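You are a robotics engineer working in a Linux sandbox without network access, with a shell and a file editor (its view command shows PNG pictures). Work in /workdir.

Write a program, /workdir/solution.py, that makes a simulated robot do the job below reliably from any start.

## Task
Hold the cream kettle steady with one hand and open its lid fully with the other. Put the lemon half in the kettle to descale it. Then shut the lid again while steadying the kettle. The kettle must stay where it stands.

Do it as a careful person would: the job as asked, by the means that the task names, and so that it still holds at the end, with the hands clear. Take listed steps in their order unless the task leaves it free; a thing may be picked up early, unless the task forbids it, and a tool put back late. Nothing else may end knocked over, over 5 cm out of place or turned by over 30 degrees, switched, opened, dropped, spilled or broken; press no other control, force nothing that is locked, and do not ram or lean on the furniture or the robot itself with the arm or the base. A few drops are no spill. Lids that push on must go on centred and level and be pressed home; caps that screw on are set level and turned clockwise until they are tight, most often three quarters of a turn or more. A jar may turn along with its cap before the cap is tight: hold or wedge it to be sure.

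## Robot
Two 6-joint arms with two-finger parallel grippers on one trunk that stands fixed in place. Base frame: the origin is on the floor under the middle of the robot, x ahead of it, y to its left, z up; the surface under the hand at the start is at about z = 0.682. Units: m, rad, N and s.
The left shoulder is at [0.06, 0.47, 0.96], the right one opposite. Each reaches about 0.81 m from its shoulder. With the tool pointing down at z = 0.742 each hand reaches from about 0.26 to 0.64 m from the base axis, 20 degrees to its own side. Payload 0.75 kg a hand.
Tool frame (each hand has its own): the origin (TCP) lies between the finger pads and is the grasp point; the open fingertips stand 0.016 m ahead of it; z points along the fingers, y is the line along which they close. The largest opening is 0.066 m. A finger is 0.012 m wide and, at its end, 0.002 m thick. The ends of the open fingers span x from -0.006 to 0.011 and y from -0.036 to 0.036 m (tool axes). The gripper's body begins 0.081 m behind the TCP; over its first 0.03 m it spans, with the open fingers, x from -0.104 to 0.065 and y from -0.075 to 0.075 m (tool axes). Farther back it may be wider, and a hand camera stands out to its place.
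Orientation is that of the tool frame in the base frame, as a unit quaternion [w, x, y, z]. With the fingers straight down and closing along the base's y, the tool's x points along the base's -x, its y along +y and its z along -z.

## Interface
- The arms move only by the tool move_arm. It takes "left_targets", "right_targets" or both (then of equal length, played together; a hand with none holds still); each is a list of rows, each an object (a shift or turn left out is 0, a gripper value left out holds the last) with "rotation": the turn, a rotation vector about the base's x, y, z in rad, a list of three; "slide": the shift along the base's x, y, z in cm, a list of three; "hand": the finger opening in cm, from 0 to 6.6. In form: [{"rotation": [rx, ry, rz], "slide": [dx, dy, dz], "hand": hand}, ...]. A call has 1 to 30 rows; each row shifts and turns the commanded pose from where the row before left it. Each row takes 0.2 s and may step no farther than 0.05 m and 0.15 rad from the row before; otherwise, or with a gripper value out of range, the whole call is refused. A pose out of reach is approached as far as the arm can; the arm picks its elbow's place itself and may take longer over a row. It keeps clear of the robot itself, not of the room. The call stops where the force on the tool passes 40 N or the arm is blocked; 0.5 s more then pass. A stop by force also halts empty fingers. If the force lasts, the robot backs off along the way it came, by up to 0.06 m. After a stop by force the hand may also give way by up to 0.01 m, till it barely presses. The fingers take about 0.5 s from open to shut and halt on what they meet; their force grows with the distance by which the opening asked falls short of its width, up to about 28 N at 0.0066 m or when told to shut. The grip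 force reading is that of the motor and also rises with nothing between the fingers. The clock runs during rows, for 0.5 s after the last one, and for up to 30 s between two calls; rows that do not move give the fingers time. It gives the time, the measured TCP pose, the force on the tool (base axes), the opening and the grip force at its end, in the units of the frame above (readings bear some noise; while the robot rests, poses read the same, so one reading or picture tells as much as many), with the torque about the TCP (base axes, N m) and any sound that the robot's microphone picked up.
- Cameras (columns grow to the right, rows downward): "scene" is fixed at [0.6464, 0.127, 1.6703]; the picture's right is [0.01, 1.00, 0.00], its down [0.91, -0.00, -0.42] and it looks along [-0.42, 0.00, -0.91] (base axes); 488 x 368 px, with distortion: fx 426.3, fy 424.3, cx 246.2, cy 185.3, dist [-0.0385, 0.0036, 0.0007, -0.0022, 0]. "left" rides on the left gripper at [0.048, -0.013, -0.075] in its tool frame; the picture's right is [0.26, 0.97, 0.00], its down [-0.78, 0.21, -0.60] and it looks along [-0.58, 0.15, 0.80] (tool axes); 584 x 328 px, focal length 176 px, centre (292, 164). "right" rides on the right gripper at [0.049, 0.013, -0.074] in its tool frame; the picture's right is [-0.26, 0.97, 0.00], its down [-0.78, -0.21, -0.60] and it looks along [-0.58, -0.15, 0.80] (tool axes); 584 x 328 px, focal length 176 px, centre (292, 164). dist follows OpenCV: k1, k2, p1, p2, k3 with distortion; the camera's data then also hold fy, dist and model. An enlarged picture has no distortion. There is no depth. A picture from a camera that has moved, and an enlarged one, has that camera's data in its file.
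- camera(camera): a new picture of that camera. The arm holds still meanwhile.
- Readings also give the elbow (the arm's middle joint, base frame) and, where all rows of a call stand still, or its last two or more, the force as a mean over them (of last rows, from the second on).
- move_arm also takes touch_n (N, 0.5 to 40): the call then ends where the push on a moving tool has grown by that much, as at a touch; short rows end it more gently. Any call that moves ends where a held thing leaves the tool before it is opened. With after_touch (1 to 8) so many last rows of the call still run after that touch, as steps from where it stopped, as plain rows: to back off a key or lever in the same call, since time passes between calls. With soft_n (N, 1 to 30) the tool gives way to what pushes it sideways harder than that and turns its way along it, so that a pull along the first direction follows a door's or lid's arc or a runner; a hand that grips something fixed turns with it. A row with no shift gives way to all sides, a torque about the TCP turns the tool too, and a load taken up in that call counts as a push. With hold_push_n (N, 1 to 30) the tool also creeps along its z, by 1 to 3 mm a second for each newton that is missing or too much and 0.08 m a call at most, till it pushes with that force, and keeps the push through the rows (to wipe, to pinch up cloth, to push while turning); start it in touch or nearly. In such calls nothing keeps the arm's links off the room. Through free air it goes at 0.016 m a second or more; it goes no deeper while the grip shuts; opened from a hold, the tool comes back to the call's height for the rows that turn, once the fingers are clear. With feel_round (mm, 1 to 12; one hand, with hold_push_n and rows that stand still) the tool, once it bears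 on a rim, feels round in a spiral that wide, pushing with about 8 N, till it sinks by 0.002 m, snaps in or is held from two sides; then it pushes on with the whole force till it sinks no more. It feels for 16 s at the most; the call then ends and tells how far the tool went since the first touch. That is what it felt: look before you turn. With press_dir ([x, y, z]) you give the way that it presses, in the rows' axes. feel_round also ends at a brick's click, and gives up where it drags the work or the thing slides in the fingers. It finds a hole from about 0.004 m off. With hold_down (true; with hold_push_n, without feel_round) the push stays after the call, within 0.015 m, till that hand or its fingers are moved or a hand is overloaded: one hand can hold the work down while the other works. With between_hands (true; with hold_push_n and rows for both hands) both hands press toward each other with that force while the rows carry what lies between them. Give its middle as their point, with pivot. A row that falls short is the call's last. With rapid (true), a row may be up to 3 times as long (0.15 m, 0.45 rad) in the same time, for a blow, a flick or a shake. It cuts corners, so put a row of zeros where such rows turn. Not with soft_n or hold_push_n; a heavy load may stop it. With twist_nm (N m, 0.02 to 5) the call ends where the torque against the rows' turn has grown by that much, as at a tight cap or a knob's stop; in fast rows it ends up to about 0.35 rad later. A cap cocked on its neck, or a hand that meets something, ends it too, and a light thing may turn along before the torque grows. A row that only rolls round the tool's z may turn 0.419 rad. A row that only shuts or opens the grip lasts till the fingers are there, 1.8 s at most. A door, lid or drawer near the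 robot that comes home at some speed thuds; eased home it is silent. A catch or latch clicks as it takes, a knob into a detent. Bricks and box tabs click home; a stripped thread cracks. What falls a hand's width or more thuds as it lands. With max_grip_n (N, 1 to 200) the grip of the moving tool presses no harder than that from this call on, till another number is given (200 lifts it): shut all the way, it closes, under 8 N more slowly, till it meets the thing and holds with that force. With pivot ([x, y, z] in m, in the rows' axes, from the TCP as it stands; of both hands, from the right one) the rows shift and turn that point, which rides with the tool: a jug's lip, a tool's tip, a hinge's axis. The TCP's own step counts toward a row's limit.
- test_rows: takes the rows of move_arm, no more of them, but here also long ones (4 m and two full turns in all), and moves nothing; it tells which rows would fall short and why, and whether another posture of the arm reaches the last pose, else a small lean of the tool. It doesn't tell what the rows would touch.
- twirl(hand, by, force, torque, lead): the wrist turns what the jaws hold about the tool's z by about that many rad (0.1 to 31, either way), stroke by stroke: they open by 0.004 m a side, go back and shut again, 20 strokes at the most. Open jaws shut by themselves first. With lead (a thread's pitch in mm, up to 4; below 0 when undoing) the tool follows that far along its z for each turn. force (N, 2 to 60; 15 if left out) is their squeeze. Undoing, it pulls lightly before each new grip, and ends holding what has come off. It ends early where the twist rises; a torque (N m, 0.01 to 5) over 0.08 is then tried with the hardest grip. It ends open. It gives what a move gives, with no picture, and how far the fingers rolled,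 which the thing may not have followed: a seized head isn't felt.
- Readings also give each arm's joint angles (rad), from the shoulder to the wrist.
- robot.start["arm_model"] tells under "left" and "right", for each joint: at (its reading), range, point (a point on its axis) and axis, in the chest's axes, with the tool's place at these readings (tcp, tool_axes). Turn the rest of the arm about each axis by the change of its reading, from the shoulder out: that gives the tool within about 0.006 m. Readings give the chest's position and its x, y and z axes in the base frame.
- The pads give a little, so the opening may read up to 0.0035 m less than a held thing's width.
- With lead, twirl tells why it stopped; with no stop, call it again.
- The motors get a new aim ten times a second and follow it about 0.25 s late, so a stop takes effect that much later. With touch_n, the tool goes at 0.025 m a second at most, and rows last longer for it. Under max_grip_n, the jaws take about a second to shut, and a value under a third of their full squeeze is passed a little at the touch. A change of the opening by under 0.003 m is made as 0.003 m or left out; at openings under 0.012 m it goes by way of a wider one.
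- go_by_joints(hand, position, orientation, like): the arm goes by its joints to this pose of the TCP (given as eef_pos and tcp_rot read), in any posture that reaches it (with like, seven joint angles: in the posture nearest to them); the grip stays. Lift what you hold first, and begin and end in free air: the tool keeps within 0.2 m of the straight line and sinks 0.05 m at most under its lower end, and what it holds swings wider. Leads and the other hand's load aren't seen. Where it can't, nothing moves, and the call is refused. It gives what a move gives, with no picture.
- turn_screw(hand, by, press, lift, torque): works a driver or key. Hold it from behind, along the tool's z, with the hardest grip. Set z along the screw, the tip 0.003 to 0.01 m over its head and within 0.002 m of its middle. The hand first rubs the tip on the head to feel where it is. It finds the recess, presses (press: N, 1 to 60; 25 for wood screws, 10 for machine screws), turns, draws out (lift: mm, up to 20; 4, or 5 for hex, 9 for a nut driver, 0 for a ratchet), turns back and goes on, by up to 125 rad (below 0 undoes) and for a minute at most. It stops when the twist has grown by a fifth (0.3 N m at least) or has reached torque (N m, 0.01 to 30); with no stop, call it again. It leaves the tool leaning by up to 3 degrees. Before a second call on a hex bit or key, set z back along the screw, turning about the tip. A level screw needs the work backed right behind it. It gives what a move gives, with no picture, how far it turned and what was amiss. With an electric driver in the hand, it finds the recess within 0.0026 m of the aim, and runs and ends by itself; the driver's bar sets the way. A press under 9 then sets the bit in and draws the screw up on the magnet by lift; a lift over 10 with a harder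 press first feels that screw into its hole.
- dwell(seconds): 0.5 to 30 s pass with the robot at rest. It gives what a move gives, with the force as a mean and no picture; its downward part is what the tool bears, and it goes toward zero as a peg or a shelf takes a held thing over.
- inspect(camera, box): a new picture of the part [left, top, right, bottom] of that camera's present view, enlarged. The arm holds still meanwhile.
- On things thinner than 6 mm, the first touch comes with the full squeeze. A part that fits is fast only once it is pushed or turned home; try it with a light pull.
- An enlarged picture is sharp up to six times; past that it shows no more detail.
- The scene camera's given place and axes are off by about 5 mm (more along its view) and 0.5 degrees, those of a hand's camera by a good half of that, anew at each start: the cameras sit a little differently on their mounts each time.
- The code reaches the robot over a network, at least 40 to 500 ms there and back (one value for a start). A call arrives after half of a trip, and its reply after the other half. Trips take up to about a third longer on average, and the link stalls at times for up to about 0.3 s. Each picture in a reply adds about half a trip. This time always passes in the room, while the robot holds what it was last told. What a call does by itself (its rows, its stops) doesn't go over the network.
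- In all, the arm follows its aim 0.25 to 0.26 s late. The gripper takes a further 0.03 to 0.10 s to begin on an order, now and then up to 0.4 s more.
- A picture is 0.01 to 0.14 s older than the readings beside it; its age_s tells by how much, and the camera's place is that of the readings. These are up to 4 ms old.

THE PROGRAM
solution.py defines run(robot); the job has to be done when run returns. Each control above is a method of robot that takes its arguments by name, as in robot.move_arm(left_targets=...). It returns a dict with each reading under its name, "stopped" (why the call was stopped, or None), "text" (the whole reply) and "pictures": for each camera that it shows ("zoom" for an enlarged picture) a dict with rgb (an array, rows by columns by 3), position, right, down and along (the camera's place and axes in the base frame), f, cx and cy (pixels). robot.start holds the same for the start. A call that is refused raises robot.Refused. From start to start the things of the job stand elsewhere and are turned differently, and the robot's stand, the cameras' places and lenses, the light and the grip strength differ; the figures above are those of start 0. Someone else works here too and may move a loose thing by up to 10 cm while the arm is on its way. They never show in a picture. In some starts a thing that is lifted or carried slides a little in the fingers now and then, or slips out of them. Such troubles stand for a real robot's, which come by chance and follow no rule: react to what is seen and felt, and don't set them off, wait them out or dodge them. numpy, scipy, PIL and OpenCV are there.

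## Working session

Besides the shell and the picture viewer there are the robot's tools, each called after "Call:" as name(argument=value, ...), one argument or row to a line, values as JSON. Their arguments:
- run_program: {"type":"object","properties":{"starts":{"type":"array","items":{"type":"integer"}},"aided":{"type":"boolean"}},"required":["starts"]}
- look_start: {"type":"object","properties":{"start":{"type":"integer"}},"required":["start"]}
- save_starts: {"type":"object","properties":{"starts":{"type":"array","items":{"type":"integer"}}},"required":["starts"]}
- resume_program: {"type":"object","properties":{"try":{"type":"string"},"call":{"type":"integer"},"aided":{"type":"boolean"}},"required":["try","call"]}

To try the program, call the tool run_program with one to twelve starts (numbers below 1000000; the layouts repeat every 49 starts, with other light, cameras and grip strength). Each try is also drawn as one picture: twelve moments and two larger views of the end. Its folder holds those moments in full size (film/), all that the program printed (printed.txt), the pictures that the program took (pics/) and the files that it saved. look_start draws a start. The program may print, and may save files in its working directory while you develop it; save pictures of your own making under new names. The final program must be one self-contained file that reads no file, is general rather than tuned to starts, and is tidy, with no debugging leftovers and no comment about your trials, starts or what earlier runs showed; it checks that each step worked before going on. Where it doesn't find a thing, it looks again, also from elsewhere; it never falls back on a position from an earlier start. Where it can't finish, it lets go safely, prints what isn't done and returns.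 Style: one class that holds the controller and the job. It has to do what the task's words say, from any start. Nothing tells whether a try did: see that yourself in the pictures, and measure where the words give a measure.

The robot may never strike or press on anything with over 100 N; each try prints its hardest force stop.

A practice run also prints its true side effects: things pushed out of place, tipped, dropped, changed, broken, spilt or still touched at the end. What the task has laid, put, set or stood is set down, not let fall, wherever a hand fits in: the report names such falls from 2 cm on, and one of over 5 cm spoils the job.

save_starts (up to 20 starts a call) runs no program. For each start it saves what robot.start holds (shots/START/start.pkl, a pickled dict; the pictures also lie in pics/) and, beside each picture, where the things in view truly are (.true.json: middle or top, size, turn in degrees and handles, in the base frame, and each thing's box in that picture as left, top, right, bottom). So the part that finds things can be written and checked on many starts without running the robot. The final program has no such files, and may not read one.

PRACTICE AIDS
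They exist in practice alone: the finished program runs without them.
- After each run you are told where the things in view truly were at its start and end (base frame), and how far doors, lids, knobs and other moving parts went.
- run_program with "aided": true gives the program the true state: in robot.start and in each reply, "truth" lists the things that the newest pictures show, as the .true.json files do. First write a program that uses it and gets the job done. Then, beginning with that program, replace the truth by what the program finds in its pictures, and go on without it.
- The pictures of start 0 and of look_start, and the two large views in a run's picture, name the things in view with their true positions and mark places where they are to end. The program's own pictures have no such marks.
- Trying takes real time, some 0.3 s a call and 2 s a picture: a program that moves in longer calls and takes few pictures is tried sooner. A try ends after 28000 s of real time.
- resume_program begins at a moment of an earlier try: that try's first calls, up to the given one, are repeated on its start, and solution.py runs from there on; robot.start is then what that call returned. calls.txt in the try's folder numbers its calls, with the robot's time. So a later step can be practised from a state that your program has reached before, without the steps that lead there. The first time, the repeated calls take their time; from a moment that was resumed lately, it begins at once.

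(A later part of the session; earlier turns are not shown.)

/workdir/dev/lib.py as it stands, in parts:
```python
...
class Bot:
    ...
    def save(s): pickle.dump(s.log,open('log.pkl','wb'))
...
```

```bash
cd /workdir && cut -c1-210 runs/027_start2/log.txt | head -120; echo; cut -c1-210 runs/027_start25/log.txt
```

```text
    0  see 1 left 0.68 n56 s1 ok K [0. 0. 0.] lid 0.0 L [0. 0. 0. 0. 0.] [0. 0. 0. 0. 0. 0.]
    0  see 2 right 0.68 n56 s2 ok K [0. 0. 0.] lid 0.0 L [0. 0. 0. 0. 0.] [ 0.  0. -0.  0. -0.  0.]
    0  see 3 scene 0.56 n320 s1 ok lw0.53 K [0.529 0.095 5.96 ] lid 0.0 L [0. 0. 0. 0. 0.] 
    6  see 4 left 0.12 n56 s1 BAD K [0.529 0.095 5.96 ] lid 0.0 L [0. 0. 0. 0. 0.] [ 0.  0. -0.  0.  0.  0.]
   10  see 5 right 0.66 n56 s9 ok K [0.529 0.095 5.96 ] lid 0.0 L [0. 0. 0. 0. 0.] [ 0.  0.  0. -0.  0. -0.]
   10  see 7 scene 0.57 n320 s0 ok lw0.54 K [0.529 0.095 5.959] lid 0.0 L [0. 0. 0. 0. 0.] 
   10  see 8 scene 0.58 n320 s2 ok lw0.58 K [0.531 0.095 5.963] lid 0.1 L [0. 0. 0. 0. 0.] 
   10  cost 5.31833039156766 room [ 62.918  -0.505  -2.961   1.106  18.379  32.824  43.614  49.864  55.165  62.614  55.413  46.217  55.413  79.434 101.699] [76.58  24.666 38.81  74.646]
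   10  > open_lid
   10   plan right 1.0 {'azimuth': 252.0, 'elevation': 0.0, 'flip': 1.0, 'x': -0.077, 'shy': 0.008}
   16   gap r 0.048 -> 0.0481 0.0
   20   !! refused [ 0.703  0.223  1.854  0.035 -0.208  1.061] [ 1.     0.624  1.787  0.073 -1.041  1.534] it found no way there; nothing moved
   23   see 9 right 0.47 n143 s6 ok lw0.20 K [0.535 0.098 5.964] lid 0.0 L [0. 0. 0. 0. 0.] [  7.   7.  18.  55. -64.  -5.]
   27   move r err [ 0.3 -0.6  0.2] calls 1 F17 strain 0.8
   27   see 10 right 0.54 n100 s6 ok lw0.08 K [0.537 0.101 5.964] lid 0.0 L [0. 0. 0. 0. 0.] [  1.  16.  13.  37. -86.  -3.]
   29   move r err [-0.9  0.4  0.4] calls 1 F20 strain 0.6
   29   see 11 right 0.49 n111 s6 ok lw0.40 K [0.538 0.102 5.965] lid 0.1 L [0. 0. 0. 0. 0.] [ -0.  12.   6.  35. -81.  -8.]
   31   move r err [ 0.5 -0.3  0.5] calls 1 F22 strain 0.8
   31   TRUE before K [0.574, 0.085] -18.0 tilt 0 lid -0.0 L [0.385, -0.252, 0.695] tilt 0
   37   gap r 0.0 -> 0.0194 7.0
   37   PINCH gap 0.0194 tcp [-74.5  -6.5 185.7]
   37   TRUE  K [0.574, 0.085] -18.0 tilt 0 lid -0.0 L [0.385, -0.252, 0.695] tilt 0
   40   lean r [ 0.  0. -4.] moved [-0.1 -0.2 -1. ] F10 gap 0.0194
   40   tcp [-74.6  -6.7 184.6]
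   40   see 12 right nothing
   40   > grip_knob
   40    knob {'azimuth': 2.51, 'elevation': 0.96, 'follow': 0.0, 'flip': 1.0, 'sweep': 0.2}
   41    gap l 0.048 -> 0.0481 0.1
   45    see 13 left 0.50 n118 s5 ok lw0.40 K [0.541 0.099 5.965] lid 0.0 L [0. 0. 0. 0. 0.] [ 25.  -9.   7. -60.   8.   4.]
   48    move l err [-0.6  0.4  0.1] calls 1 F18 strain 1.2
   48    see 14 left 0.50 n81 s1 ok lw0.40 K [0.542 0.098 5.965] lid -0.1 L [0. 0. 0. 0. 0.] [ 24. -10.  12. -64.  -0.  10.]
   50    move l err [0.  0.1 0.3] calls 1 F19 strain 0.4
   51    gap l 0.0 -> 0.0229 32.7
   51   TRUE after grip_knob K [0.574, 0.085] -18.0 tilt 0 lid 0.0 L [0.385, -0.252, 0.695] tilt 0
   51   > free_catch
   53    lean l [0.3 0.  3. ] moved [0.2 0.1 0.5] F21 gap 0.0229
   55    lean l [0.6 0.  6. ] moved [ 0.  -0.   0.3] F18 gap 0.0229
   56    lean r [ 0.   0.  -6.7] moved [0.2 0.  0.4] F14 gap 0.02
   56    tcp [-74.1  -5.8 186. ]
   58    lean l [0.9 0.  9. ] moved [11.3  0.4 23.6] F15 gap 0.0226
   59    lean r [ 0.  0. -4.] moved [0.2 0.  0. ] F12 gap 0.0194
   59    tcp [-74.1  -5.7 185.6]
   59   TRUE after free_catch K [0.574, 0.085] -19.0 tilt 0 lid 20.1 L [0.385, -0.252, 0.695] tilt 0
   61   follow l err [1.5 0.4 5. ] F10 strain [-1.5 -0.3 -5. ]
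   61   TRUE  K [0.574, 0.085] -18.0 tilt 0 lid 7.2 L [0.385, -0.252, 0.695] tilt 0
   64   gap l 0.044 -> 0.0438 0.1
   66   move l err [ 0.   0.8 -1.5] calls 1 F19 strain 0.5
   66   > get_under_lid
   66    plan left 4.3 {'pitch': 46.0, 'skew': -34.0, 'last_pitch': 15.0, 'veer': -15.0, 'roll': -60.0, 'lever': 0.055, 'aside': -0.0, 'gap': 0.05, 'flip': 1.0}
   67    gap l 0.066 -> 0.0658 0.0
   73    see 15 left 0.43 n90 s3 ok lw0.26 K [0.543 0.097 5.963] lid 1.9 L [0. 0. 0. 0. 0.] [ 26. -10.  15. -67.  -5.  16.]
   77    move l err [ 0.9 -0.9  0.7] calls 1 F12 strain 0.6
   77    see 16 left 0.57 n62 s1 ok lw0.54 K [0.543 0.097 5.961] lid 1.9 L [0. 0. 0. 0. 0.] [ 26. -11.  14. -67.  -6.  22.]
   79    move l err [-0.5 -0.1  0.1] calls 1 F15 strain 1.0
   79    see 17 left 0.54 n60 s2 ok lw0.53 K [0.544 0.097 5.959] lid 1.9 L [0. 0. 0. 0. 0.] [ 25.  -9.  13. -65.  -3.  26.]
   80    move l err [ 1.   1.1 -0.1] calls 1 F16 strain 0.9
   82    follow l err [ 0.1 -0.4  3.6] F20 strain [-0.5  0.2 -3.5]
   82    TRUE  K [0.574, 0.085] -18.0 tilt 0 lid 3.4 L [0.385, -0.252, 0.695] tilt 0
   82   TRUE after get_under_lid K [0.574, 0.085] -18.0 tilt 0 lid 3.4 L [0.385, -0.252, 0.695] tilt 0
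   82   > lift_with_finger
   85    follow l err [-1.1 -1.2 -0.9] F18 strain [0.5 1.  0.1]
   85    TRUE  K [0.574, 0.085] -18.0 tilt 0 lid 5.2 L [0.385, -0.252, 0.695] tilt 0
   87    follow l err [-1.1 -0.1 -2. ] F16 strain [0.5 0.2 1. ]
   87    TRUE  K [0.574, 0.085] -18.0 tilt 0 lid 15.5 L [0.385, -0.252, 0.695] tilt 0
   89    follow l err [-0.4  0.6  0.3] F8 strain [ 0.6 -0.2  1. ]
   89    TRUE  K [0.574, 0.085] -18.0 tilt 0 lid 28.5 L [0.385, -0.252, 0.695] tilt 0
   92    follow l err [ 0.3 -0.2  0.2] F18 strain [ 0.3 -0.1  0.6]
   92    TRUE  K [0.574, 0.085] -18.0 tilt 0 lid 38.2 L [0.385, -0.252, 0.695] tilt 0
   94    follow l err [-0.7 -0.6  0.1] F19 strain [0.8 0.6 0.1]
   94    TRUE  K [0.574, 0.085] -18.0 tilt 0 lid 49.2 L [0.385, -0.252, 0.695] tilt 0
   97    follow l err [-0.1 -0.2  2. ] F15 strain [ 0.3  0.1 -1.4]
   97    TRUE  K [0.574, 0.085] -18.0 tilt 0 lid 68.2 L [0.385, -0.252, 0.695] tilt 0
   99    follow l err [-1.3 -0.2  0.3] F26 strain [ 1.1  0.2 -0. ]
   99    TRUE  K [0.574, 0.085] -18.0 tilt 0 lid 82.0 L [0.385, -0.252, 0.695] tilt 0
  103    move l err [ 0.8  0.3 -0.4] calls 1 F21 strain 1.2
  103   TRUE after lift_with_finger K [0.574, 0.085] -18.0 tilt 0 lid 81.9 L [0.385, -0.252, 0.695] tilt 0
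  110   see 18 scene 0.55 n289 s0 ok lw0.47 K [0.544 0.097 5.954] lid 82.0 L [0. 0. 0. 0. 0.] 
  110  TRUE after open_lid K [0.574, 0.085] -18.0 tilt 0 lid 81.8 L [0.385, -0.252, 0.695] tilt 0
  110  > shut_lid
  110   see 19 scene 0.56 n290 s0 ok lw0.46 K [0.544 0.097 5.953] lid 82.1 L [0. 0. 0. 0. 0.] 
  110   > lower_with_fingers
  110    knob {'azimuth': 2.51, 'elevation': 0.96, 'follow': 0.0, 'flip': 1.0, 'sweep': 0.2}
  120    see 20 left 0.51 n102 s2 ok lw0.53 K [0.544 0.096 5.955] lid 81.9 L [0. 0. 0. 0. 0.] [ 24.  -7.   9. -65.  -7.  15.]
  122    move l err [-0.4 -0.7 -0.5] calls 1 F18 strain 1.0
  122    see 21 left 0.57 n81 s1 ok lw0.56 K [0.544 0.096 5.955] lid 81.8 L [0. 0. 0. 0. 0.] [ 23.  -8.  10. -66.  -5.  12.]
  125    move l err [-0.3  0.4 -0.4] calls 1 F20 strain 0.6
  126    gap l 0.05 -> 0.0499 0.0
  130    follow l err [-0.5 -0.  -1.9] F18 strain [ 0.1 -0.   1.2]
  130    TRUE  K [0.574, 0.085] -18.0 tilt 0 lid 46.8 L [0.385, -0.252, 0.695] tilt 0
  131    gap l 0.066 -> 0.0658 0.0
  136    follow l err [0.8 0.5 4.6] F18 strain [-0.2 -0.4 -0.1]
  136    TRUE  K [0.574, 0.085] -18.0 tilt 0 lid 3.6 L [0.385, -0.252, 0.695] tilt 0
  139    follow l err [ 0.4  0.3 -0. ] F19 strain [-0.6 -0.   0. ]
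  139    TRUE  K [0.574, 0.085] -18.0 tilt 0 lid 2.9 L [0.385, -0.252, 0.695] tilt 0
  142    move l err [-0.4  0.3  0.7] calls 1 F17 strain 1.4
  142    see 22 scene 0.56 n306 s0 ok lw0.52 K [0.544 0.096 5.96 ] lid 2.5 L [0. 0. 0. 0. 0.] 
  142   TRUE after lower_with_fingers K [0.574, 0.085] -18.0 tilt 0 lid 2.9 L [0.385, -0.252, 0.695] tilt 0
  142   > grip_knob
  142    knob {'azimuth': 2.51, 'elevation': 0.96, 'follow': 0.0, 'flip': 1.0, 'sweep': 0.2}
  145    gap l 0.048 -> 0.0478 0.0
  151    see 23 left 0.49 n110 s1 ok lw0.40 K [0.544 0.096 5.96 ] lid 2.1 L [0. 0. 0. 0. 0.] [ 25.  -7.  10. -67.  -8.  13.]
  153    move l err [-0.4 -0.8  0.6] calls 1 F19 strain 1.2
  153    see 24 left 0.49 n79 s0 ok lw0.35 K [0.544 0.096 5.961] lid 2.2 L [0. 0. 0. 0. 0.] [ 25.  -6.  10. -69. -10.  14.]
  155    move l err [-0.6 -0.3  1.2] calls 1 F20 strain 1.5
  157    gap l 0.0 -> 0.0229 32.8
  157   TRUE after grip_knob K [0.574, 0.085] -18.0 tilt 0 lid 2.9 L [0.385, -0.252, 0.695] tilt 0
  157   > press_home
  159    lean l [-0.8  0.  -4. ] moved [-0.8 -0.4 -0.9] F15 gap 0.0229
  161    !!  ['heard: click'] {'left': 22, 'right': 12}
  161    lean l [-1.4  0.  -7. ] moved [-1.4  0.7 -3.9] F22 gap 0.0229
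  161   TRUE after press_home K [0.574, 0.085] -18.0 tilt 0 lid -0.0 L [0.385, -0.252, 0.695] tilt 0
  163   gap l 0.044 -> 0.0438 0.1
  166   move l err [-0.1  0.8 -0.6] calls 1 F20 strain 0.2
  166   see 25 left 0.52 n116 s2 ok lw0.44 K [0.544 0.096 5.961] lid -0.6 L [0. 0. 0. 0. 0.] [ 25.  -5.  10. -70. -12.  15.]
  166  TRUE after shut_lid K [0.574, 0.085] -18.0 tilt 0 lid -0.0 L [0.385, -0.252, 0.695] tilt 0
  173  gap r 0.044 -> 0.0441 0.1
  177  move r err [-1.1  0.6  0.8] calls 1 F18 strain 1.4

    0  see 1 left 0.57 n56 s3 ok K [0. 0. 0.] lid 0.0 L [0. 0. 0. 0. 0.] [0. 0. 0. 0. 0. 0.]
    0  see 2 right 0.60 n56 s3 ok K [0. 0. 0.] lid 0.0 L [0. 0. 0. 0. 0.] [ 0.  0. -0.  0.  0. -0.]
    0  see 3 scene 0.50 n320 s1 ok lw0.51 K [0.484 0.134 6.065] lid 0.0 L [0. 0. 0. 0. 0.] 
    5  see 4 left 0.48 n56 s3 ok K [0.484 0.134 6.065] lid 0.0 L [0. 0. 0. 0. 0.] [-0.  0.  0. -0. -0.  0.]
    9  see 5 right 0.53 n56 s4 ok K [0.484 0.134 6.065] lid 0.0 L [0. 0. 0. 0. 0.] [0. 0. 0. 0. 0. 0.]
    9  see 7 scene 0.50 n320 s0 ok lw0.53 K [0.483 0.135 6.067] lid 0.0 L [0. 0. 0. 0. 0.] 
    9  see 8 scene 0.54 n320 s1 ok lw0.59 K [0.483 0.135 6.065] lid 0.4 L [0. 0. 0. 0. 0.] 
    9  cost 5.683882587462401 room [ 59.293  -4.883  -6.428  -2.197  13.962  33.28   49.383  59.187  78.164  90.906  80.911  54.887  80.911 107.719 126.094] [78.195 29.869 44.193 78.577]
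    9  > open_lid
    9   plan right 1.0 {'azimuth': 252.0, 'elevation': 0.0, 'flip': -1.0, 'x': -0.077, 'shy': 0.008}
   13   gap r 0.048 -> 0.048 0.0
   17   !! refused [ 0.757  0.223  1.852  0.016 -0.209 -1.023] [ 1.083  0.627  1.779  0.051 -1.036 -1.597] it found no way there; nothing moved
   20   see 9 right 0.21 n67 s11 BAD lw0.31 K [0.484 0.134 6.066] lid 0.0 L [0. 0. 0. 0. 0.] [ 22.  11.   4.  -8.  56. 144.]
   20   see 9 right 0.23 n64 s12 BAD lw0.37 K [0.478 0.124 6.057] lid 0.1 L [0. 0. 0. 0. 0.] [ 17.  19. -16. -30.  42. 139.]
   20  TRUE after open_lid K [0.511, 0.131] -13.0 tilt 0 lid -0.0 L [0.308, -0.088, 0.695] tilt 0
```

```bash
cd /workdir && cat src/c_vision.py
```

```text
# ---------------------------------------------------------------- outlines

# The estimated state: the kettle's x, y and yaw, the lid's angle, the lemon (see lemon_frame),
# the joints' reading errors and the cameras' mounts.
KETTLE, LID, LEMON = slice(0, 3), 3, slice(4, 9)
SLACK = {"left": slice(9, 15), "right": slice(15, 21)}
MOUNT = {"left": slice(21, 27), "right": slice(27, 33), "scene": slice(33, 39)}
SLACK_SPREAD = np.radians([1.0, 1.0, 1.0, 3.0, 3.0, 3.0])
STATE_SPREAD = np.r_[np.full(9, 1e-4), SLACK_SPREAD, SLACK_SPREAD,
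                     np.tile(np.repeat([0.0025, 0.004], 3), 2), np.repeat([0.006, 0.008], 3)]

# Kinds of edge, by how much it counts that the outside is brighter, darker or less yellow.
DARK, CREAM, BRIGHT, EITHER, YELLOW = np.array(
    [[1.0, 0.3, 0.0], [0.7, 1.0, 1.0], [0.0, 1.0, 0.0], [1.0, 1.0, 0.0], [0.0, 0.0, 0.9]])
ON_KETTLE, ON_LID, ON_LEMON, ON_TOOL = range(4)
NOTHING = SimpleNamespace(score=0.0, merit=0.0)  # a fit that failed

# The edges of the right hand's fingers as its camera sees them, y counted from the pad.
FINGER_EDGES = np.array([[[0.0179, -0.02, -0.028], [0.0094, -0.003, 0.0125]],
                         [[-0.001, 0.0, 0.0109], [-0.0112, 0.0, -0.0389]],
                         [[0.0094, 0.003, 0.0125], [0.0179, 0.02, -0.028]],
                         [[-0.0063, 0.0, -0.0443], [-0.0018, 0.0, 0.0021]]])


def rings(radii, heights, count=48):
    angles = np.linspace(0.0, 2 * np.pi, count, endpoint=False)
    return np.vstack([np.c_[radius * np.cos(angles), radius * np.sin(angles), np.full(count, height)]
                      for radius, height in zip(radii, heights)])


QUARTER = np.linspace(0.0, np.pi / 2, 7)
BODY_CLOUD = rings(BODY_RADII, BODY_HEIGHTS)
RIM_CLOUD = rings([RIM_RADIUS] * 2, [BODY_HEIGHTS[-1], RIM_TOP])
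LID_CLOUD = np.maximum(rings(LID_RADIUS * np.array([1.0, 1.0, 0.94, 0.75, 0.4]),
                             [0.197, 0.199, 0.2015, 0.2038, 0.206]), [LID_FRONT, -1.0, 0.0])
PLUG_CLOUD = np.maximum(rings([0.052], [LID_BOTTOM]), [LID_FRONT + 0.004, -1.0, 0.0])
KNOB_CLOUD = KNOB + rings(KNOB_RADIUS - 0.004 * (1 - np.sin(2 * QUARTER)), 0.004 * np.cos(2 * QUARTER), 24)
LEMON_CLOUD = rings(LEMON_RADIUS * np.cos(QUARTER), LEMON_RADIUS * np.sin(QUARTER), 32)
FLESH_EDGE = rings([0.0228], [-0.0007])
SPOUT_ANGLES = np.linspace(-0.9, 0.9, 25)
SPOUT_RADII = RIM_RADIUS + 0.0209 * np.exp(-np.abs(SPOUT_ANGLES / 0.3027) ** 1.9)
SPOUT_EDGE = np.c_[-SPOUT_RADII * np.cos(SPOUT_ANGLES), SPOUT_RADII * np.sin(SPOUT_ANGLES), np.full(25, 0.1945)]


def edge(points, tangents, kind, carrier, keep=slice(None)):
    """Outline samples as rows of point, tangent (clockwise in the picture), kind and carrier."""
    return np.c_[points, unit(tangents), np.tile(np.r_[kind, carrier], (len(points), 1))][keep]


def silhouette(cloud, eye, spacing):
    """Points and tangents along the outline of a convex cloud as seen from the eye."""
    along = unit(cloud.mean(0) - eye)
    right = unit(np.cross(along, [0.6, 0.48, 0.64]))
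    rays = cloud - eye
    flat = np.c_[rays @ right, rays @ np.cross(along, right)] / np.maximum(rays @ along, 1e-3)[:, None]
    corners = cv2.convexHull(1000 * flat.astype(np.float32), returnPoints=False)[:, 0]
    loop = cloud[np.r_[corners, corners[0]]]
    points = resample(loop, int(np.linalg.norm(np.diff(loop, axis=0), axis=1).sum() / spacing) + 2)[:-1]
    return points, np.roll(points, -1, 0) - np.roll(points, 1, 0)


def behind_kettle(points, eye, lid):
    """Which of these points, in kettle axes, the body or the lid hides from the eye."""
    steps = np.r_[np.arange(0.002, 0.03, 0.004), np.arange(0.03, 0.26, 0.008)]
    steps = np.minimum(steps, np.linalg.norm(eye - points, axis=1)[:, None])
    probes = points[:, None] + unit(eye - points)[:, None] * steps[..., None]
    height, shut = probes[..., 2], swung(probes, -lid)
    wall = np.interp(height, BODY_HEIGHTS, BODY_RADII) - 0.0025
    in_body = (np.hypot(probes[..., 0], probes[..., 1]) < wall) & (height < RIM_TOP - 0.002)
    in_lid = ((np.hypot(shut[..., 0], shut[..., 1]) < LID_RADIUS - 0.002) & (shut[..., 0] > LID_FRONT + 0.002)
              & (shut[..., 2] > 0.194) & (shut[..., 2] < 0.203))
    return (in_body | in_lid).any(1)


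def kettle_outline(state, view):
    eye, lid = in_kettle_axes(state, eye_of(state, view)), state[LID]
    body, tangents = silhouette(BODY_CLOUD, eye, 0.006)
    foot = body[:, 2] < BODY_HEIGHTS[0] + 0.001
    parts = [edge(body, tangents, BRIGHT, ON_KETTLE, foot),
             edge(body, tangents, CREAM, ON_KETTLE, ~foot & (body[:, 2] < 0.175))]
    rim, tangents = silhouette(RIM_CLOUD, eye, 0.005)
    shown = (rim[:, 0] > -0.025) & ((rim[:, 2] < BODY_HEIGHTS[-1] + 0.001) | (lid > 0.3))
    parts += [edge(rim, tangents, EITHER, ON_KETTLE, shown),
              edge(SPOUT_EDGE, np.gradient(SPOUT_EDGE, axis=0), EITHER, ON_KETTLE)]
    for sense in (1, -1):
        outward = unit(np.cross(sense * HANDLE_TANGENTS, HANDLE - eye))
        parts.append(edge(HANDLE + HANDLE_RADIUS * outward, sense * HANDLE_TANGENTS, DARK, ON_KETTLE))
    cloud = np.vstack([LID_CLOUD, PLUG_CLOUD]) if lid > 0.3 else LID_CLOUD
    brim, tangents = silhouette(cloud, swung(eye, -lid), 0.005)
    parts += [edge(brim, tangents, DARK, ON_LID, (brim[:, 0] > LID_FRONT + 0.002) | (lid > 0.3)),
              edge(*silhouette(KNOB_CLOUD, swung(eye, -lid), 0.003), EITHER, ON_LID)]
    outline = np.vstack(parts)
    points = np.where(outline[:, 9:] == ON_LID, swung(outline[:, :3], lid), outline[:, :3])
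    return outline[~behind_kettle(points, eye, lid)]


def lemon_outline(state, view):
    eye, (place, turn) = eye_of(state, view), lemon_frame(state[LEMON])
    seen_from = (eye - place) @ turn
    resolved = view.picture["f"] / np.linalg.norm(seen_from) > 750
    flesh_shown = np.full(len(FLESH_EDGE), resolved and unit(seen_from)[2] < -0.3)
    outline = np.vstack([edge(*silhouette(LEMON_CLOUD, seen_from, 0.003), YELLOW, ON_LEMON),
                         edge(FLESH_EDGE, np.cross(FLESH_EDGE, Z), YELLOW, ON_LEMON, flesh_shown)])
    points = in_kettle_axes(state, outline[:, :3] @ turn.T + place)
    return outline[~behind_kettle(points, in_kettle_axes(state, eye), state[LID])]


def finger_outline(state, view):
    mirror = -SIDE[view.camera]
    ends = (FINGER_EDGES + np.array([-1, -1, 1, 1])[:, None, None] * view.gap / 2 * Y) * [1.0, mirror, 1.0]
    return np.vstack([edge(np.linspace(start, end, 14), np.tile(mirror * (end - start), (14, 1)), DARK, ON_TOOL)
                      for start, end in ends])


# ---------------------------------------------------------------- pictures

def camera_error(state, view):
    """The turn and shift that take the camera from where it is reported to where it is."""
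    mount, given = state[MOUNT[view.camera]], np.asarray(view.picture["position"])
    turn = Rotation.from_rotvec(mount[3:]).as_matrix()
    if view.camera == "scene":
        return turn, given + mount[:3] - turn @ given
    (read_at, true_at), (read, true) = forward(
        view.camera, np.array([view.joints, view.joints + state[SLACK[view.camera]]]))[:2]
    turn = true @ turn @ read.T
    return turn, true_at + true @ (read.T @ (given - read_at) + mount[:3]) - turn @ given


def eye_of(state, view):
    turn, shift = camera_error(state, view)
    return turn @ view.picture["position"] + shift


def placed(state, view, points, carriers):
    """Outline points in the base frame."""
    if carriers[0] == ON_TOOL:
        position, turn = forward(view.camera, view.joints + state[SLACK[view.camera]])[:2]
        return points @ turn.T + position
    if carriers[0] == ON_LEMON:
        place, turn = lemon_frame(state[LEMON])
        return points @ turn.T + place
    points = np.where(carriers[:, None] == ON_LID, swung(points, state[LID]), points)
    return points @ spin(2, state[2]).T + [state[0], state[1], COUNTER]


def camera_axes(picture):
    return np.array([picture["right"], picture["down"], picture["along"]], float)


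def pixels(state, view, points):
    """Where points of the base frame appear in the picture."""
    picture = view.picture
    turn, shift = camera_error(state, view)
    local = ((points - shift) @ turn - picture["position"]) @ camera_axes(picture).T
    x, y = np.moveaxis(local[..., :2] / np.maximum(local[..., 2:], 1e-4), -1, 0)
    k1, k2, p1, p2, k3 = picture.get("dist", np.zeros(5))
    square = np.minimum(x * x + y * y, 1.0)
    gain = 1 + square * (k1 + square * (k2 + square * k3))
    x, y = x * gain + 2 * p1 * x * y + p2 * (square + 2 * x * x), y * gain + 2 * p2 * x * y + p1 * (square + 2 * y * y)
    return np.stack([picture["cx"] + picture["f"] * x, picture["cy"] + picture.get("fy", picture["f"]) * y], -1)


def sample(image, spots):
    spots = (np.clip(spots, -10.0, 1e4) - 0.5).astype(np.float32)
    return cv2.remap(image, spots[..., 0], spots[..., 1], cv2.INTER_LINEAR, borderValue=0)


def channels(view, blur):
    """Brightness and yellowness on a logarithmic scale."""
    logs = np.log(cv2.GaussianBlur(view.picture["rgb"].astype(np.float32), (0, 0), blur) + 12)
    return np.dstack([logs.mean(2), 1.5 * (logs[..., :2].mean(2) - logs[..., 2])])


def gradients(view, blur):
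    image = channels(view, blur) * np.float32(np.sqrt(blur) / 8)
    return np.dstack([cv2.Sobel(image, cv2.CV_32F, 1, 0), cv2.Sobel(image, cv2.CV_32F, 0, 1)])


def edge_strength(slopes, spots, normals, kinds):
    """How much the picture looks like the expected edge; one row of spots for each normal."""
    slope = sample(slopes, spots)
    right, down = normals[:, None, :1], normals[:, None, 1:]
    outward = slope[..., :2] * right + slope[..., 2:] * down
    oblique = 1.5 * np.abs(slope[..., :2] * down - slope[..., 2:] * right)
    brighter, darker, paler = kinds.T[..., None]
    light = np.maximum(brighter * outward[..., 0], -darker * outward[..., 0]) - oblique[..., 0]
    return np.maximum(light, 0.0) + paler * np.maximum(-outward[..., 1] - oblique[..., 1], 0.0)


def certainty(strength):
    return (strength / (strength + 0.03)) ** 2


def visible_outline(state, view, model):
    """The samples of a model's outline that the picture shows, their pixels and their normals."""
    outline = model(state, view)
    if len(outline) == 0:
        return outline, np.zeros((0, 2)), np.zeros((0, 2))
    points = placed(state, view, outline[:, :3], outline[:, 9])
    spots = pixels(state, view, points)
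    ahead = pixels(state, view, placed(state, view, outline[:, :3] + 1e-4 * outline[:, 3:6], outline[:, 9]))
    shown = ((spots > 4) & (spots < np.array(view.picture["rgb"].shape[1::-1]) - 4)).all(1)
    if model is not finger_outline:
        eye = eye_of(state, view)
        centres, radii = view.obstacles(state)
        rays, reach = unit(points - eye), np.linalg.norm(points - eye, axis=1)
        along = np.clip(rays @ (centres - eye).T, 0.0, reach[:, None])
        missed = np.linalg.norm(eye + along[..., None] * rays[:, None] - centres, axis=2)
        shown &= (missed > radii + 0.003).all(1)
    return outline[shown], spots[shown], unit(ahead - spots)[shown, ::-1] * [1.0, -1.0]


def pixel_slopes(state, view, outline, directions):
    """How the outline's pixels move along each of these directions of the state."""
    def spots(moved):
        return pixels(moved, view, placed(moved, view, outline[:, :3], outline[:, 9]))
    here = spots(state)
    return np.stack([spots(state + 1e-3 * direction) - here for direction in directions.T], -1) / 1e-3


def nearest_edges(slopes, spots, normals, kinds, spread):
    """For each sample, the offset along its normal to the likeliest edge, and that edge's weight."""
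    offsets = np.arange(-np.ceil(2.5 * spread) - 1, np.ceil(2.5 * spread) + 1.1, 0.5)
    strength = edge_strength(slopes, spots[:, None] + normals[:, None] * offsets[:, None], normals, kinds)
    before, here, after = strength[:, :-2], strength[:, 1:-1], strength[:, 2:]
    weights = certainty(here) * ((here >= before) & (here > after)) * np.exp(-0.5 * (offsets[1:-1] / spread) ** 2)
    between = 0.25 * (before - after) / np.minimum(before - 2 * here + after, -1e-9)
    best = np.arange(len(spots)), weights.argmax(1)
    return (offsets[1:-1] + np.clip(between, -0.3, 0.3))[best], weights[best]


def refine(mean, root, view, model, slopes, step, spreads):
    """Pull the outline onto the picture's edges; the state is mean + root @ step."""
    for index, spread in enumerate(spreads):
        state = mean + root @ step
        outline, spots, normals = visible_outline(state, view, model)
        if len(outline) < 16:
            return NOTHING
        moves = pixel_slopes(state, view, outline, root)
        design, first = (moves * normals[..., None]).sum(1), step
        for _ in range(3):
            offsets, weights = nearest_edges(slopes, spots + moves @ (step - first), normals, outline[:, 6:9], spread)
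            trust = weights * min(1.0, 40 / (weights.sum() + 1e-9)) / (spreads[-1] * spread)
            information = design.T @ (design * trust[:, None]) + np.eye(len(step))
            step = step + np.linalg.solve(information, design.T @ (trust * offsets) - step)
    return SimpleNamespace(mean=mean + root @ step, cov=root @ np.linalg.solve(information, root.T),
                           score=weights.mean(), count=len(weights), surprise=step @ step,
                           lid_weights=weights[outline[:, 9] == ON_LID],
                           merit=weights.mean() * np.exp(-0.004 * step @ step))


def fit(mean, cov, view, model):
    """The state that best lays a model's outline on the picture, with its covariance and a score."""
    outline, spots, normals = visible_outline(mean, view, model)
    if len(outline) < 16:
        return NOTHING
    root = np.linalg.cholesky(cov)
    moves = pixel_slopes(mean, view, outline, root)
    sizes, modes = np.linalg.svd((moves * normals[..., None]).sum(1), full_matrices=False)[1:]
    blur = np.clip(sizes[0] / np.sqrt(len(outline)) / 4, 1.0, 4.0)
    guesses = np.random.default_rng(0).normal(size=(4000, 6)) * 1.3
    guesses = (guesses * (sizes[:6] > blur * np.sqrt(len(outline)) / 2)) @ modes[:6]
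    shifted = spots[:, None] + np.swapaxes(moves @ guesses.T, 1, 2)
    merits = certainty(edge_strength(gradients(view, blur), shifted, normals, outline[:, 6:9])).mean(0)
    merits *= np.exp(-0.01 * (guesses ** 2).sum(1))
    slopes, fits = gradients(view, 1.0), []
    while len(fits) < 4 and merits.max() > 0:
        best = merits.argmax()
        fits.append(refine(mean, root, view, model, slopes, guesses[best], (2 * blur, 1 + blur, 1.6, 1.2)))
        merits[np.abs(shifted - shifted[:, best, None]).mean((0, 2)) < 2 * blur] = 0.0
    return max(fits, key=lambda found: found.merit, default=NOTHING)


def loosened(mean, cov, part, value, spread):
    """The belief with one part of the state replaced by a rough guess."""
    mean, cov = mean.copy(), cov.copy()
    mean[part] = value
    indices = np.atleast_1d(np.arange(len(mean))[part])
    cov[indices], cov[:, indices] = 0.0, 0.0
    cov[indices, indices] = np.square(spread)
    return mean, cov


def peaks(values, places, count, apart):
    """The places of the highest values, each at least this far from those before it."""
    values, found = values.copy(), []
    while len(found) < count and values.max(initial=0.0) > 0:
        found.append(places[values.argmax()])
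        values[np.linalg.norm(places - found[-1], axis=1) < apart] = 0.0
    return found


COUNTER_GRID = np.stack(grid(np.arange(0.2, 0.72, 0.005), np.arange(-0.45, 0.45, 0.005)), 1)


def ring_spots(mean, view, radius, height):
    """The pixels of a level circle round each place of the counter's grid, one row for each angle."""
    ring = rings([radius], [COUNTER + height], 20)
    return pixels(mean, view, ring[:, None] + np.pad(COUNTER_GRID, ((0, 0), (0, 1))))


def search_kettle(mean, cov, view):
    """Find the kettle anywhere on the counter: first a dark disc at its height, then the yaw."""
    light = channels(view, 1.5)[..., 0]
    inside, outside = (ring_spots(mean, view, radius, HINGE[2]) for radius in (0.047, 0.068))
    contrast = np.clip(sample(light, outside) - sample(light, inside), -0.3, 0.6).mean(0)
    contrast *= (sample(light, inside) > 0).mean(0) > 0.7
    slopes, guesses = gradients(view, 2.0), []
    nudges = np.stack(grid([-3.0, 0.0, 3.0], [-3.0, 0.0, 3.0]), 1)
    for place in peaks(contrast, COUNTER_GRID, 6, 0.03) + [mean[:2]]:
        for yaw in around(10):
            guess = np.r_[place, yaw, mean[3:]]
            outline, spots, normals = visible_outline(guess, view, kettle_outline)
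            if len(outline) > 60:
                strength = edge_strength(slopes, spots[:, None] + nudges, normals, outline[:, 6:9])
                guesses.append((certainty(strength).mean(0).max(), *guess[KETTLE]))
    guesses = np.array(guesses).reshape(-1, 4)
    fits = [fit(*loosened(mean, cov, KETTLE, guess, [0.008, 0.008, 0.15]), view, kettle_outline)
            for guess in peaks(guesses[:, 0], guesses[:, 1:], 4, 0.3)]
    return max(fits, key=lambda found: found.merit, default=NOTHING)


def search_lemon(mean, cov, view):
    """Find the lemon anywhere on the free counter as a yellow spot of its size; its cut side is paler than its peel."""
    yellow = channels(view, 1.0)[..., 1]
    inside, outside = (sample(yellow, ring_spots(mean, view, radius, 0.016)) for radius in (0.012, 0.038))
    contrast = np.percentile(inside, 30, axis=0) - np.maximum(np.percentile(outside, 70, axis=0), 0.0)
    contrast *= room_distance(np.insert(COUNTER_GRID, 2, COUNTER + LEMON_RADIUS, axis=1)) > 0
    best = contrast.argmax()
    if contrast[best] < 0.35:
        return NOTHING
    spot = (contrast > 0.6 * contrast[best]) & (np.linalg.norm(COUNTER_GRID - COUNTER_GRID[best], axis=1) < 0.03)
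    pale = np.median(inside[:, spot]) - np.median(outside[:, spot]) < 1.15

    def fitted(lean, spread):
        guess = np.r_[COUNTER_GRID[spot].mean(0), lean]
        return fit(*loosened(mean, cov, LEMON, guess, [0.008, 0.008, spread, spread, 1e-4]), view, lemon_outline)

    on_face = NOTHING if pale else fitted([0.0, 0.0, 0.0], 1e-4)
    if on_face.score > 0.55:
        return on_face
    on_peel = max((fitted(lean, 0.15) for lean in np.r_[[Z], rings([0.45], [1.0], 6)]), key=lambda found: found.merit)
    return on_peel if 0.75 * on_peel.merit > on_face.merit else on_face


def counter_corner(mean, view):
    """The x of the counter's front edge and the y of its right one: the innermost long, straight lines."""
    image, corner = channels(view, 0.8), []
    for order, across, along in ((1, np.arange(0.2, 0.345, 0.002), np.arange(-0.17, 0.33, 0.004)),
                                 (-1, np.arange(-0.37, -0.17, 0.002), np.arange(0.34, 0.6, 0.004))):
        strip = np.stack(np.meshgrid(across, along, indexing="ij")[::order], -1)
        strip = sample(image, pixels(mean, view, np.insert(strip, 2, COUNTER, axis=-1)))
        steps = np.linalg.norm(strip[4:] - strip[:-4], axis=-1) * (strip[4:, :, 0] * strip[:-4, :, 0] > 0)
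        strength = np.median(steps, axis=1)
        lines = across[2:-2][strength > max(0.7 * strength.max(), 0.08)]
        corner.append(lines.max() if len(lines) else across[-1])
    return np.array(corner)
```

```bash
cd /workdir && python -c "
from PIL import Image
a=[Image.open('runs/027_start%d/v%02d.jpg'%x) for x in ((25,9),(2,9),(2,11),(35,9))]
W=Image.new('RGB',(584*2,328*2))
for i,im in enumerate(a): W.paste(im,(584*(i%2),328*(i//2)))
W.save('/tmp/m.png')"; grep -n "see\|PINCH\|refused" runs/027_start35/log.txt | cut -c1-200 | head -14
```

```text
1:    0  see 1 left 0.63 n56 s1 ok K [0. 0. 0.] lid 0.0 L [0. 0. 0. 0. 0.] [-0. -0. -0.  0. -0.  0.]
2:    0  see 2 right 0.67 n56 s5 ok K [0. 0. 0.] lid 0.0 L [0. 0. 0. 0. 0.] [-0.  0.  0.  0.  0.  0.]
3:    0  see 3 scene 0.58 n319 s2 ok lw0.58 K [0.534 0.118 6.203] lid 0.0 L [0. 0. 0. 0. 0.] 
4:    5  see 4 left 0.20 n56 s3 BAD K [0.534 0.118 6.203] lid 0.0 L [0. 0. 0. 0. 0.] [0. 0. 0. 0. 0. 0.]
5:    9  see 5 right 0.61 n56 s6 ok K [0.534 0.118 6.203] lid 0.0 L [0. 0. 0. 0. 0.] [-0.  0.  0.  0.  0. -0.]
6:    9  see 7 scene 0.58 n319 s1 ok lw0.59 K [0.534 0.117 6.203] lid 0.0 L [0. 0. 0. 0. 0.] 
7:    9  see 8 scene 0.50 n321 s2 ok lw0.62 K [0.535 0.117 6.202] lid 0.6 L [0. 0. 0. 0. 0.] 
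12:   20   see 9 right 0.42 n81 s0 ok lw0.46 K [0.535 0.117 6.202] lid -0.0 L [0. 0. 0. 0. 0.] [  1.   7.   2. -12.  -9. -19.]
14:   22   see 10 right 0.35 n61 s2 ok lw0.45 K [0.536 0.118 6.201] lid -0.0 L [0. 0. 0. 0. 0.] [  9.  11.   1.   9. -17. -30.]
16:   24   see 11 right 0.32 n52 s0 BAD lw0.41 K [0.536 0.118 6.2  ] lid -0.1 L [0. 0. 0. 0. 0.] [ 10.  10.   0.  11. -19. -29.]
17:   24   see 11 right 0.36 n54 s5 ok lw0.21 K [0.537 0.121 6.216] lid -0.0 L [0. 0. 0. 0. 0.] [ 6.  6.  5. 33.  0. -2.]
21:   32   PINCH gap 0.0075 tcp [-83.5  -2.2 186.8]
25:   34   see 12 right nothing
29:   38    see 13 left 0.48 n126 s2 ok lw0.36 K [0.542 0.116 6.213] lid -0.0 L [0. 0. 0. 0. 0.] [ 6. -7. 10.  2. 27. -5.]
```

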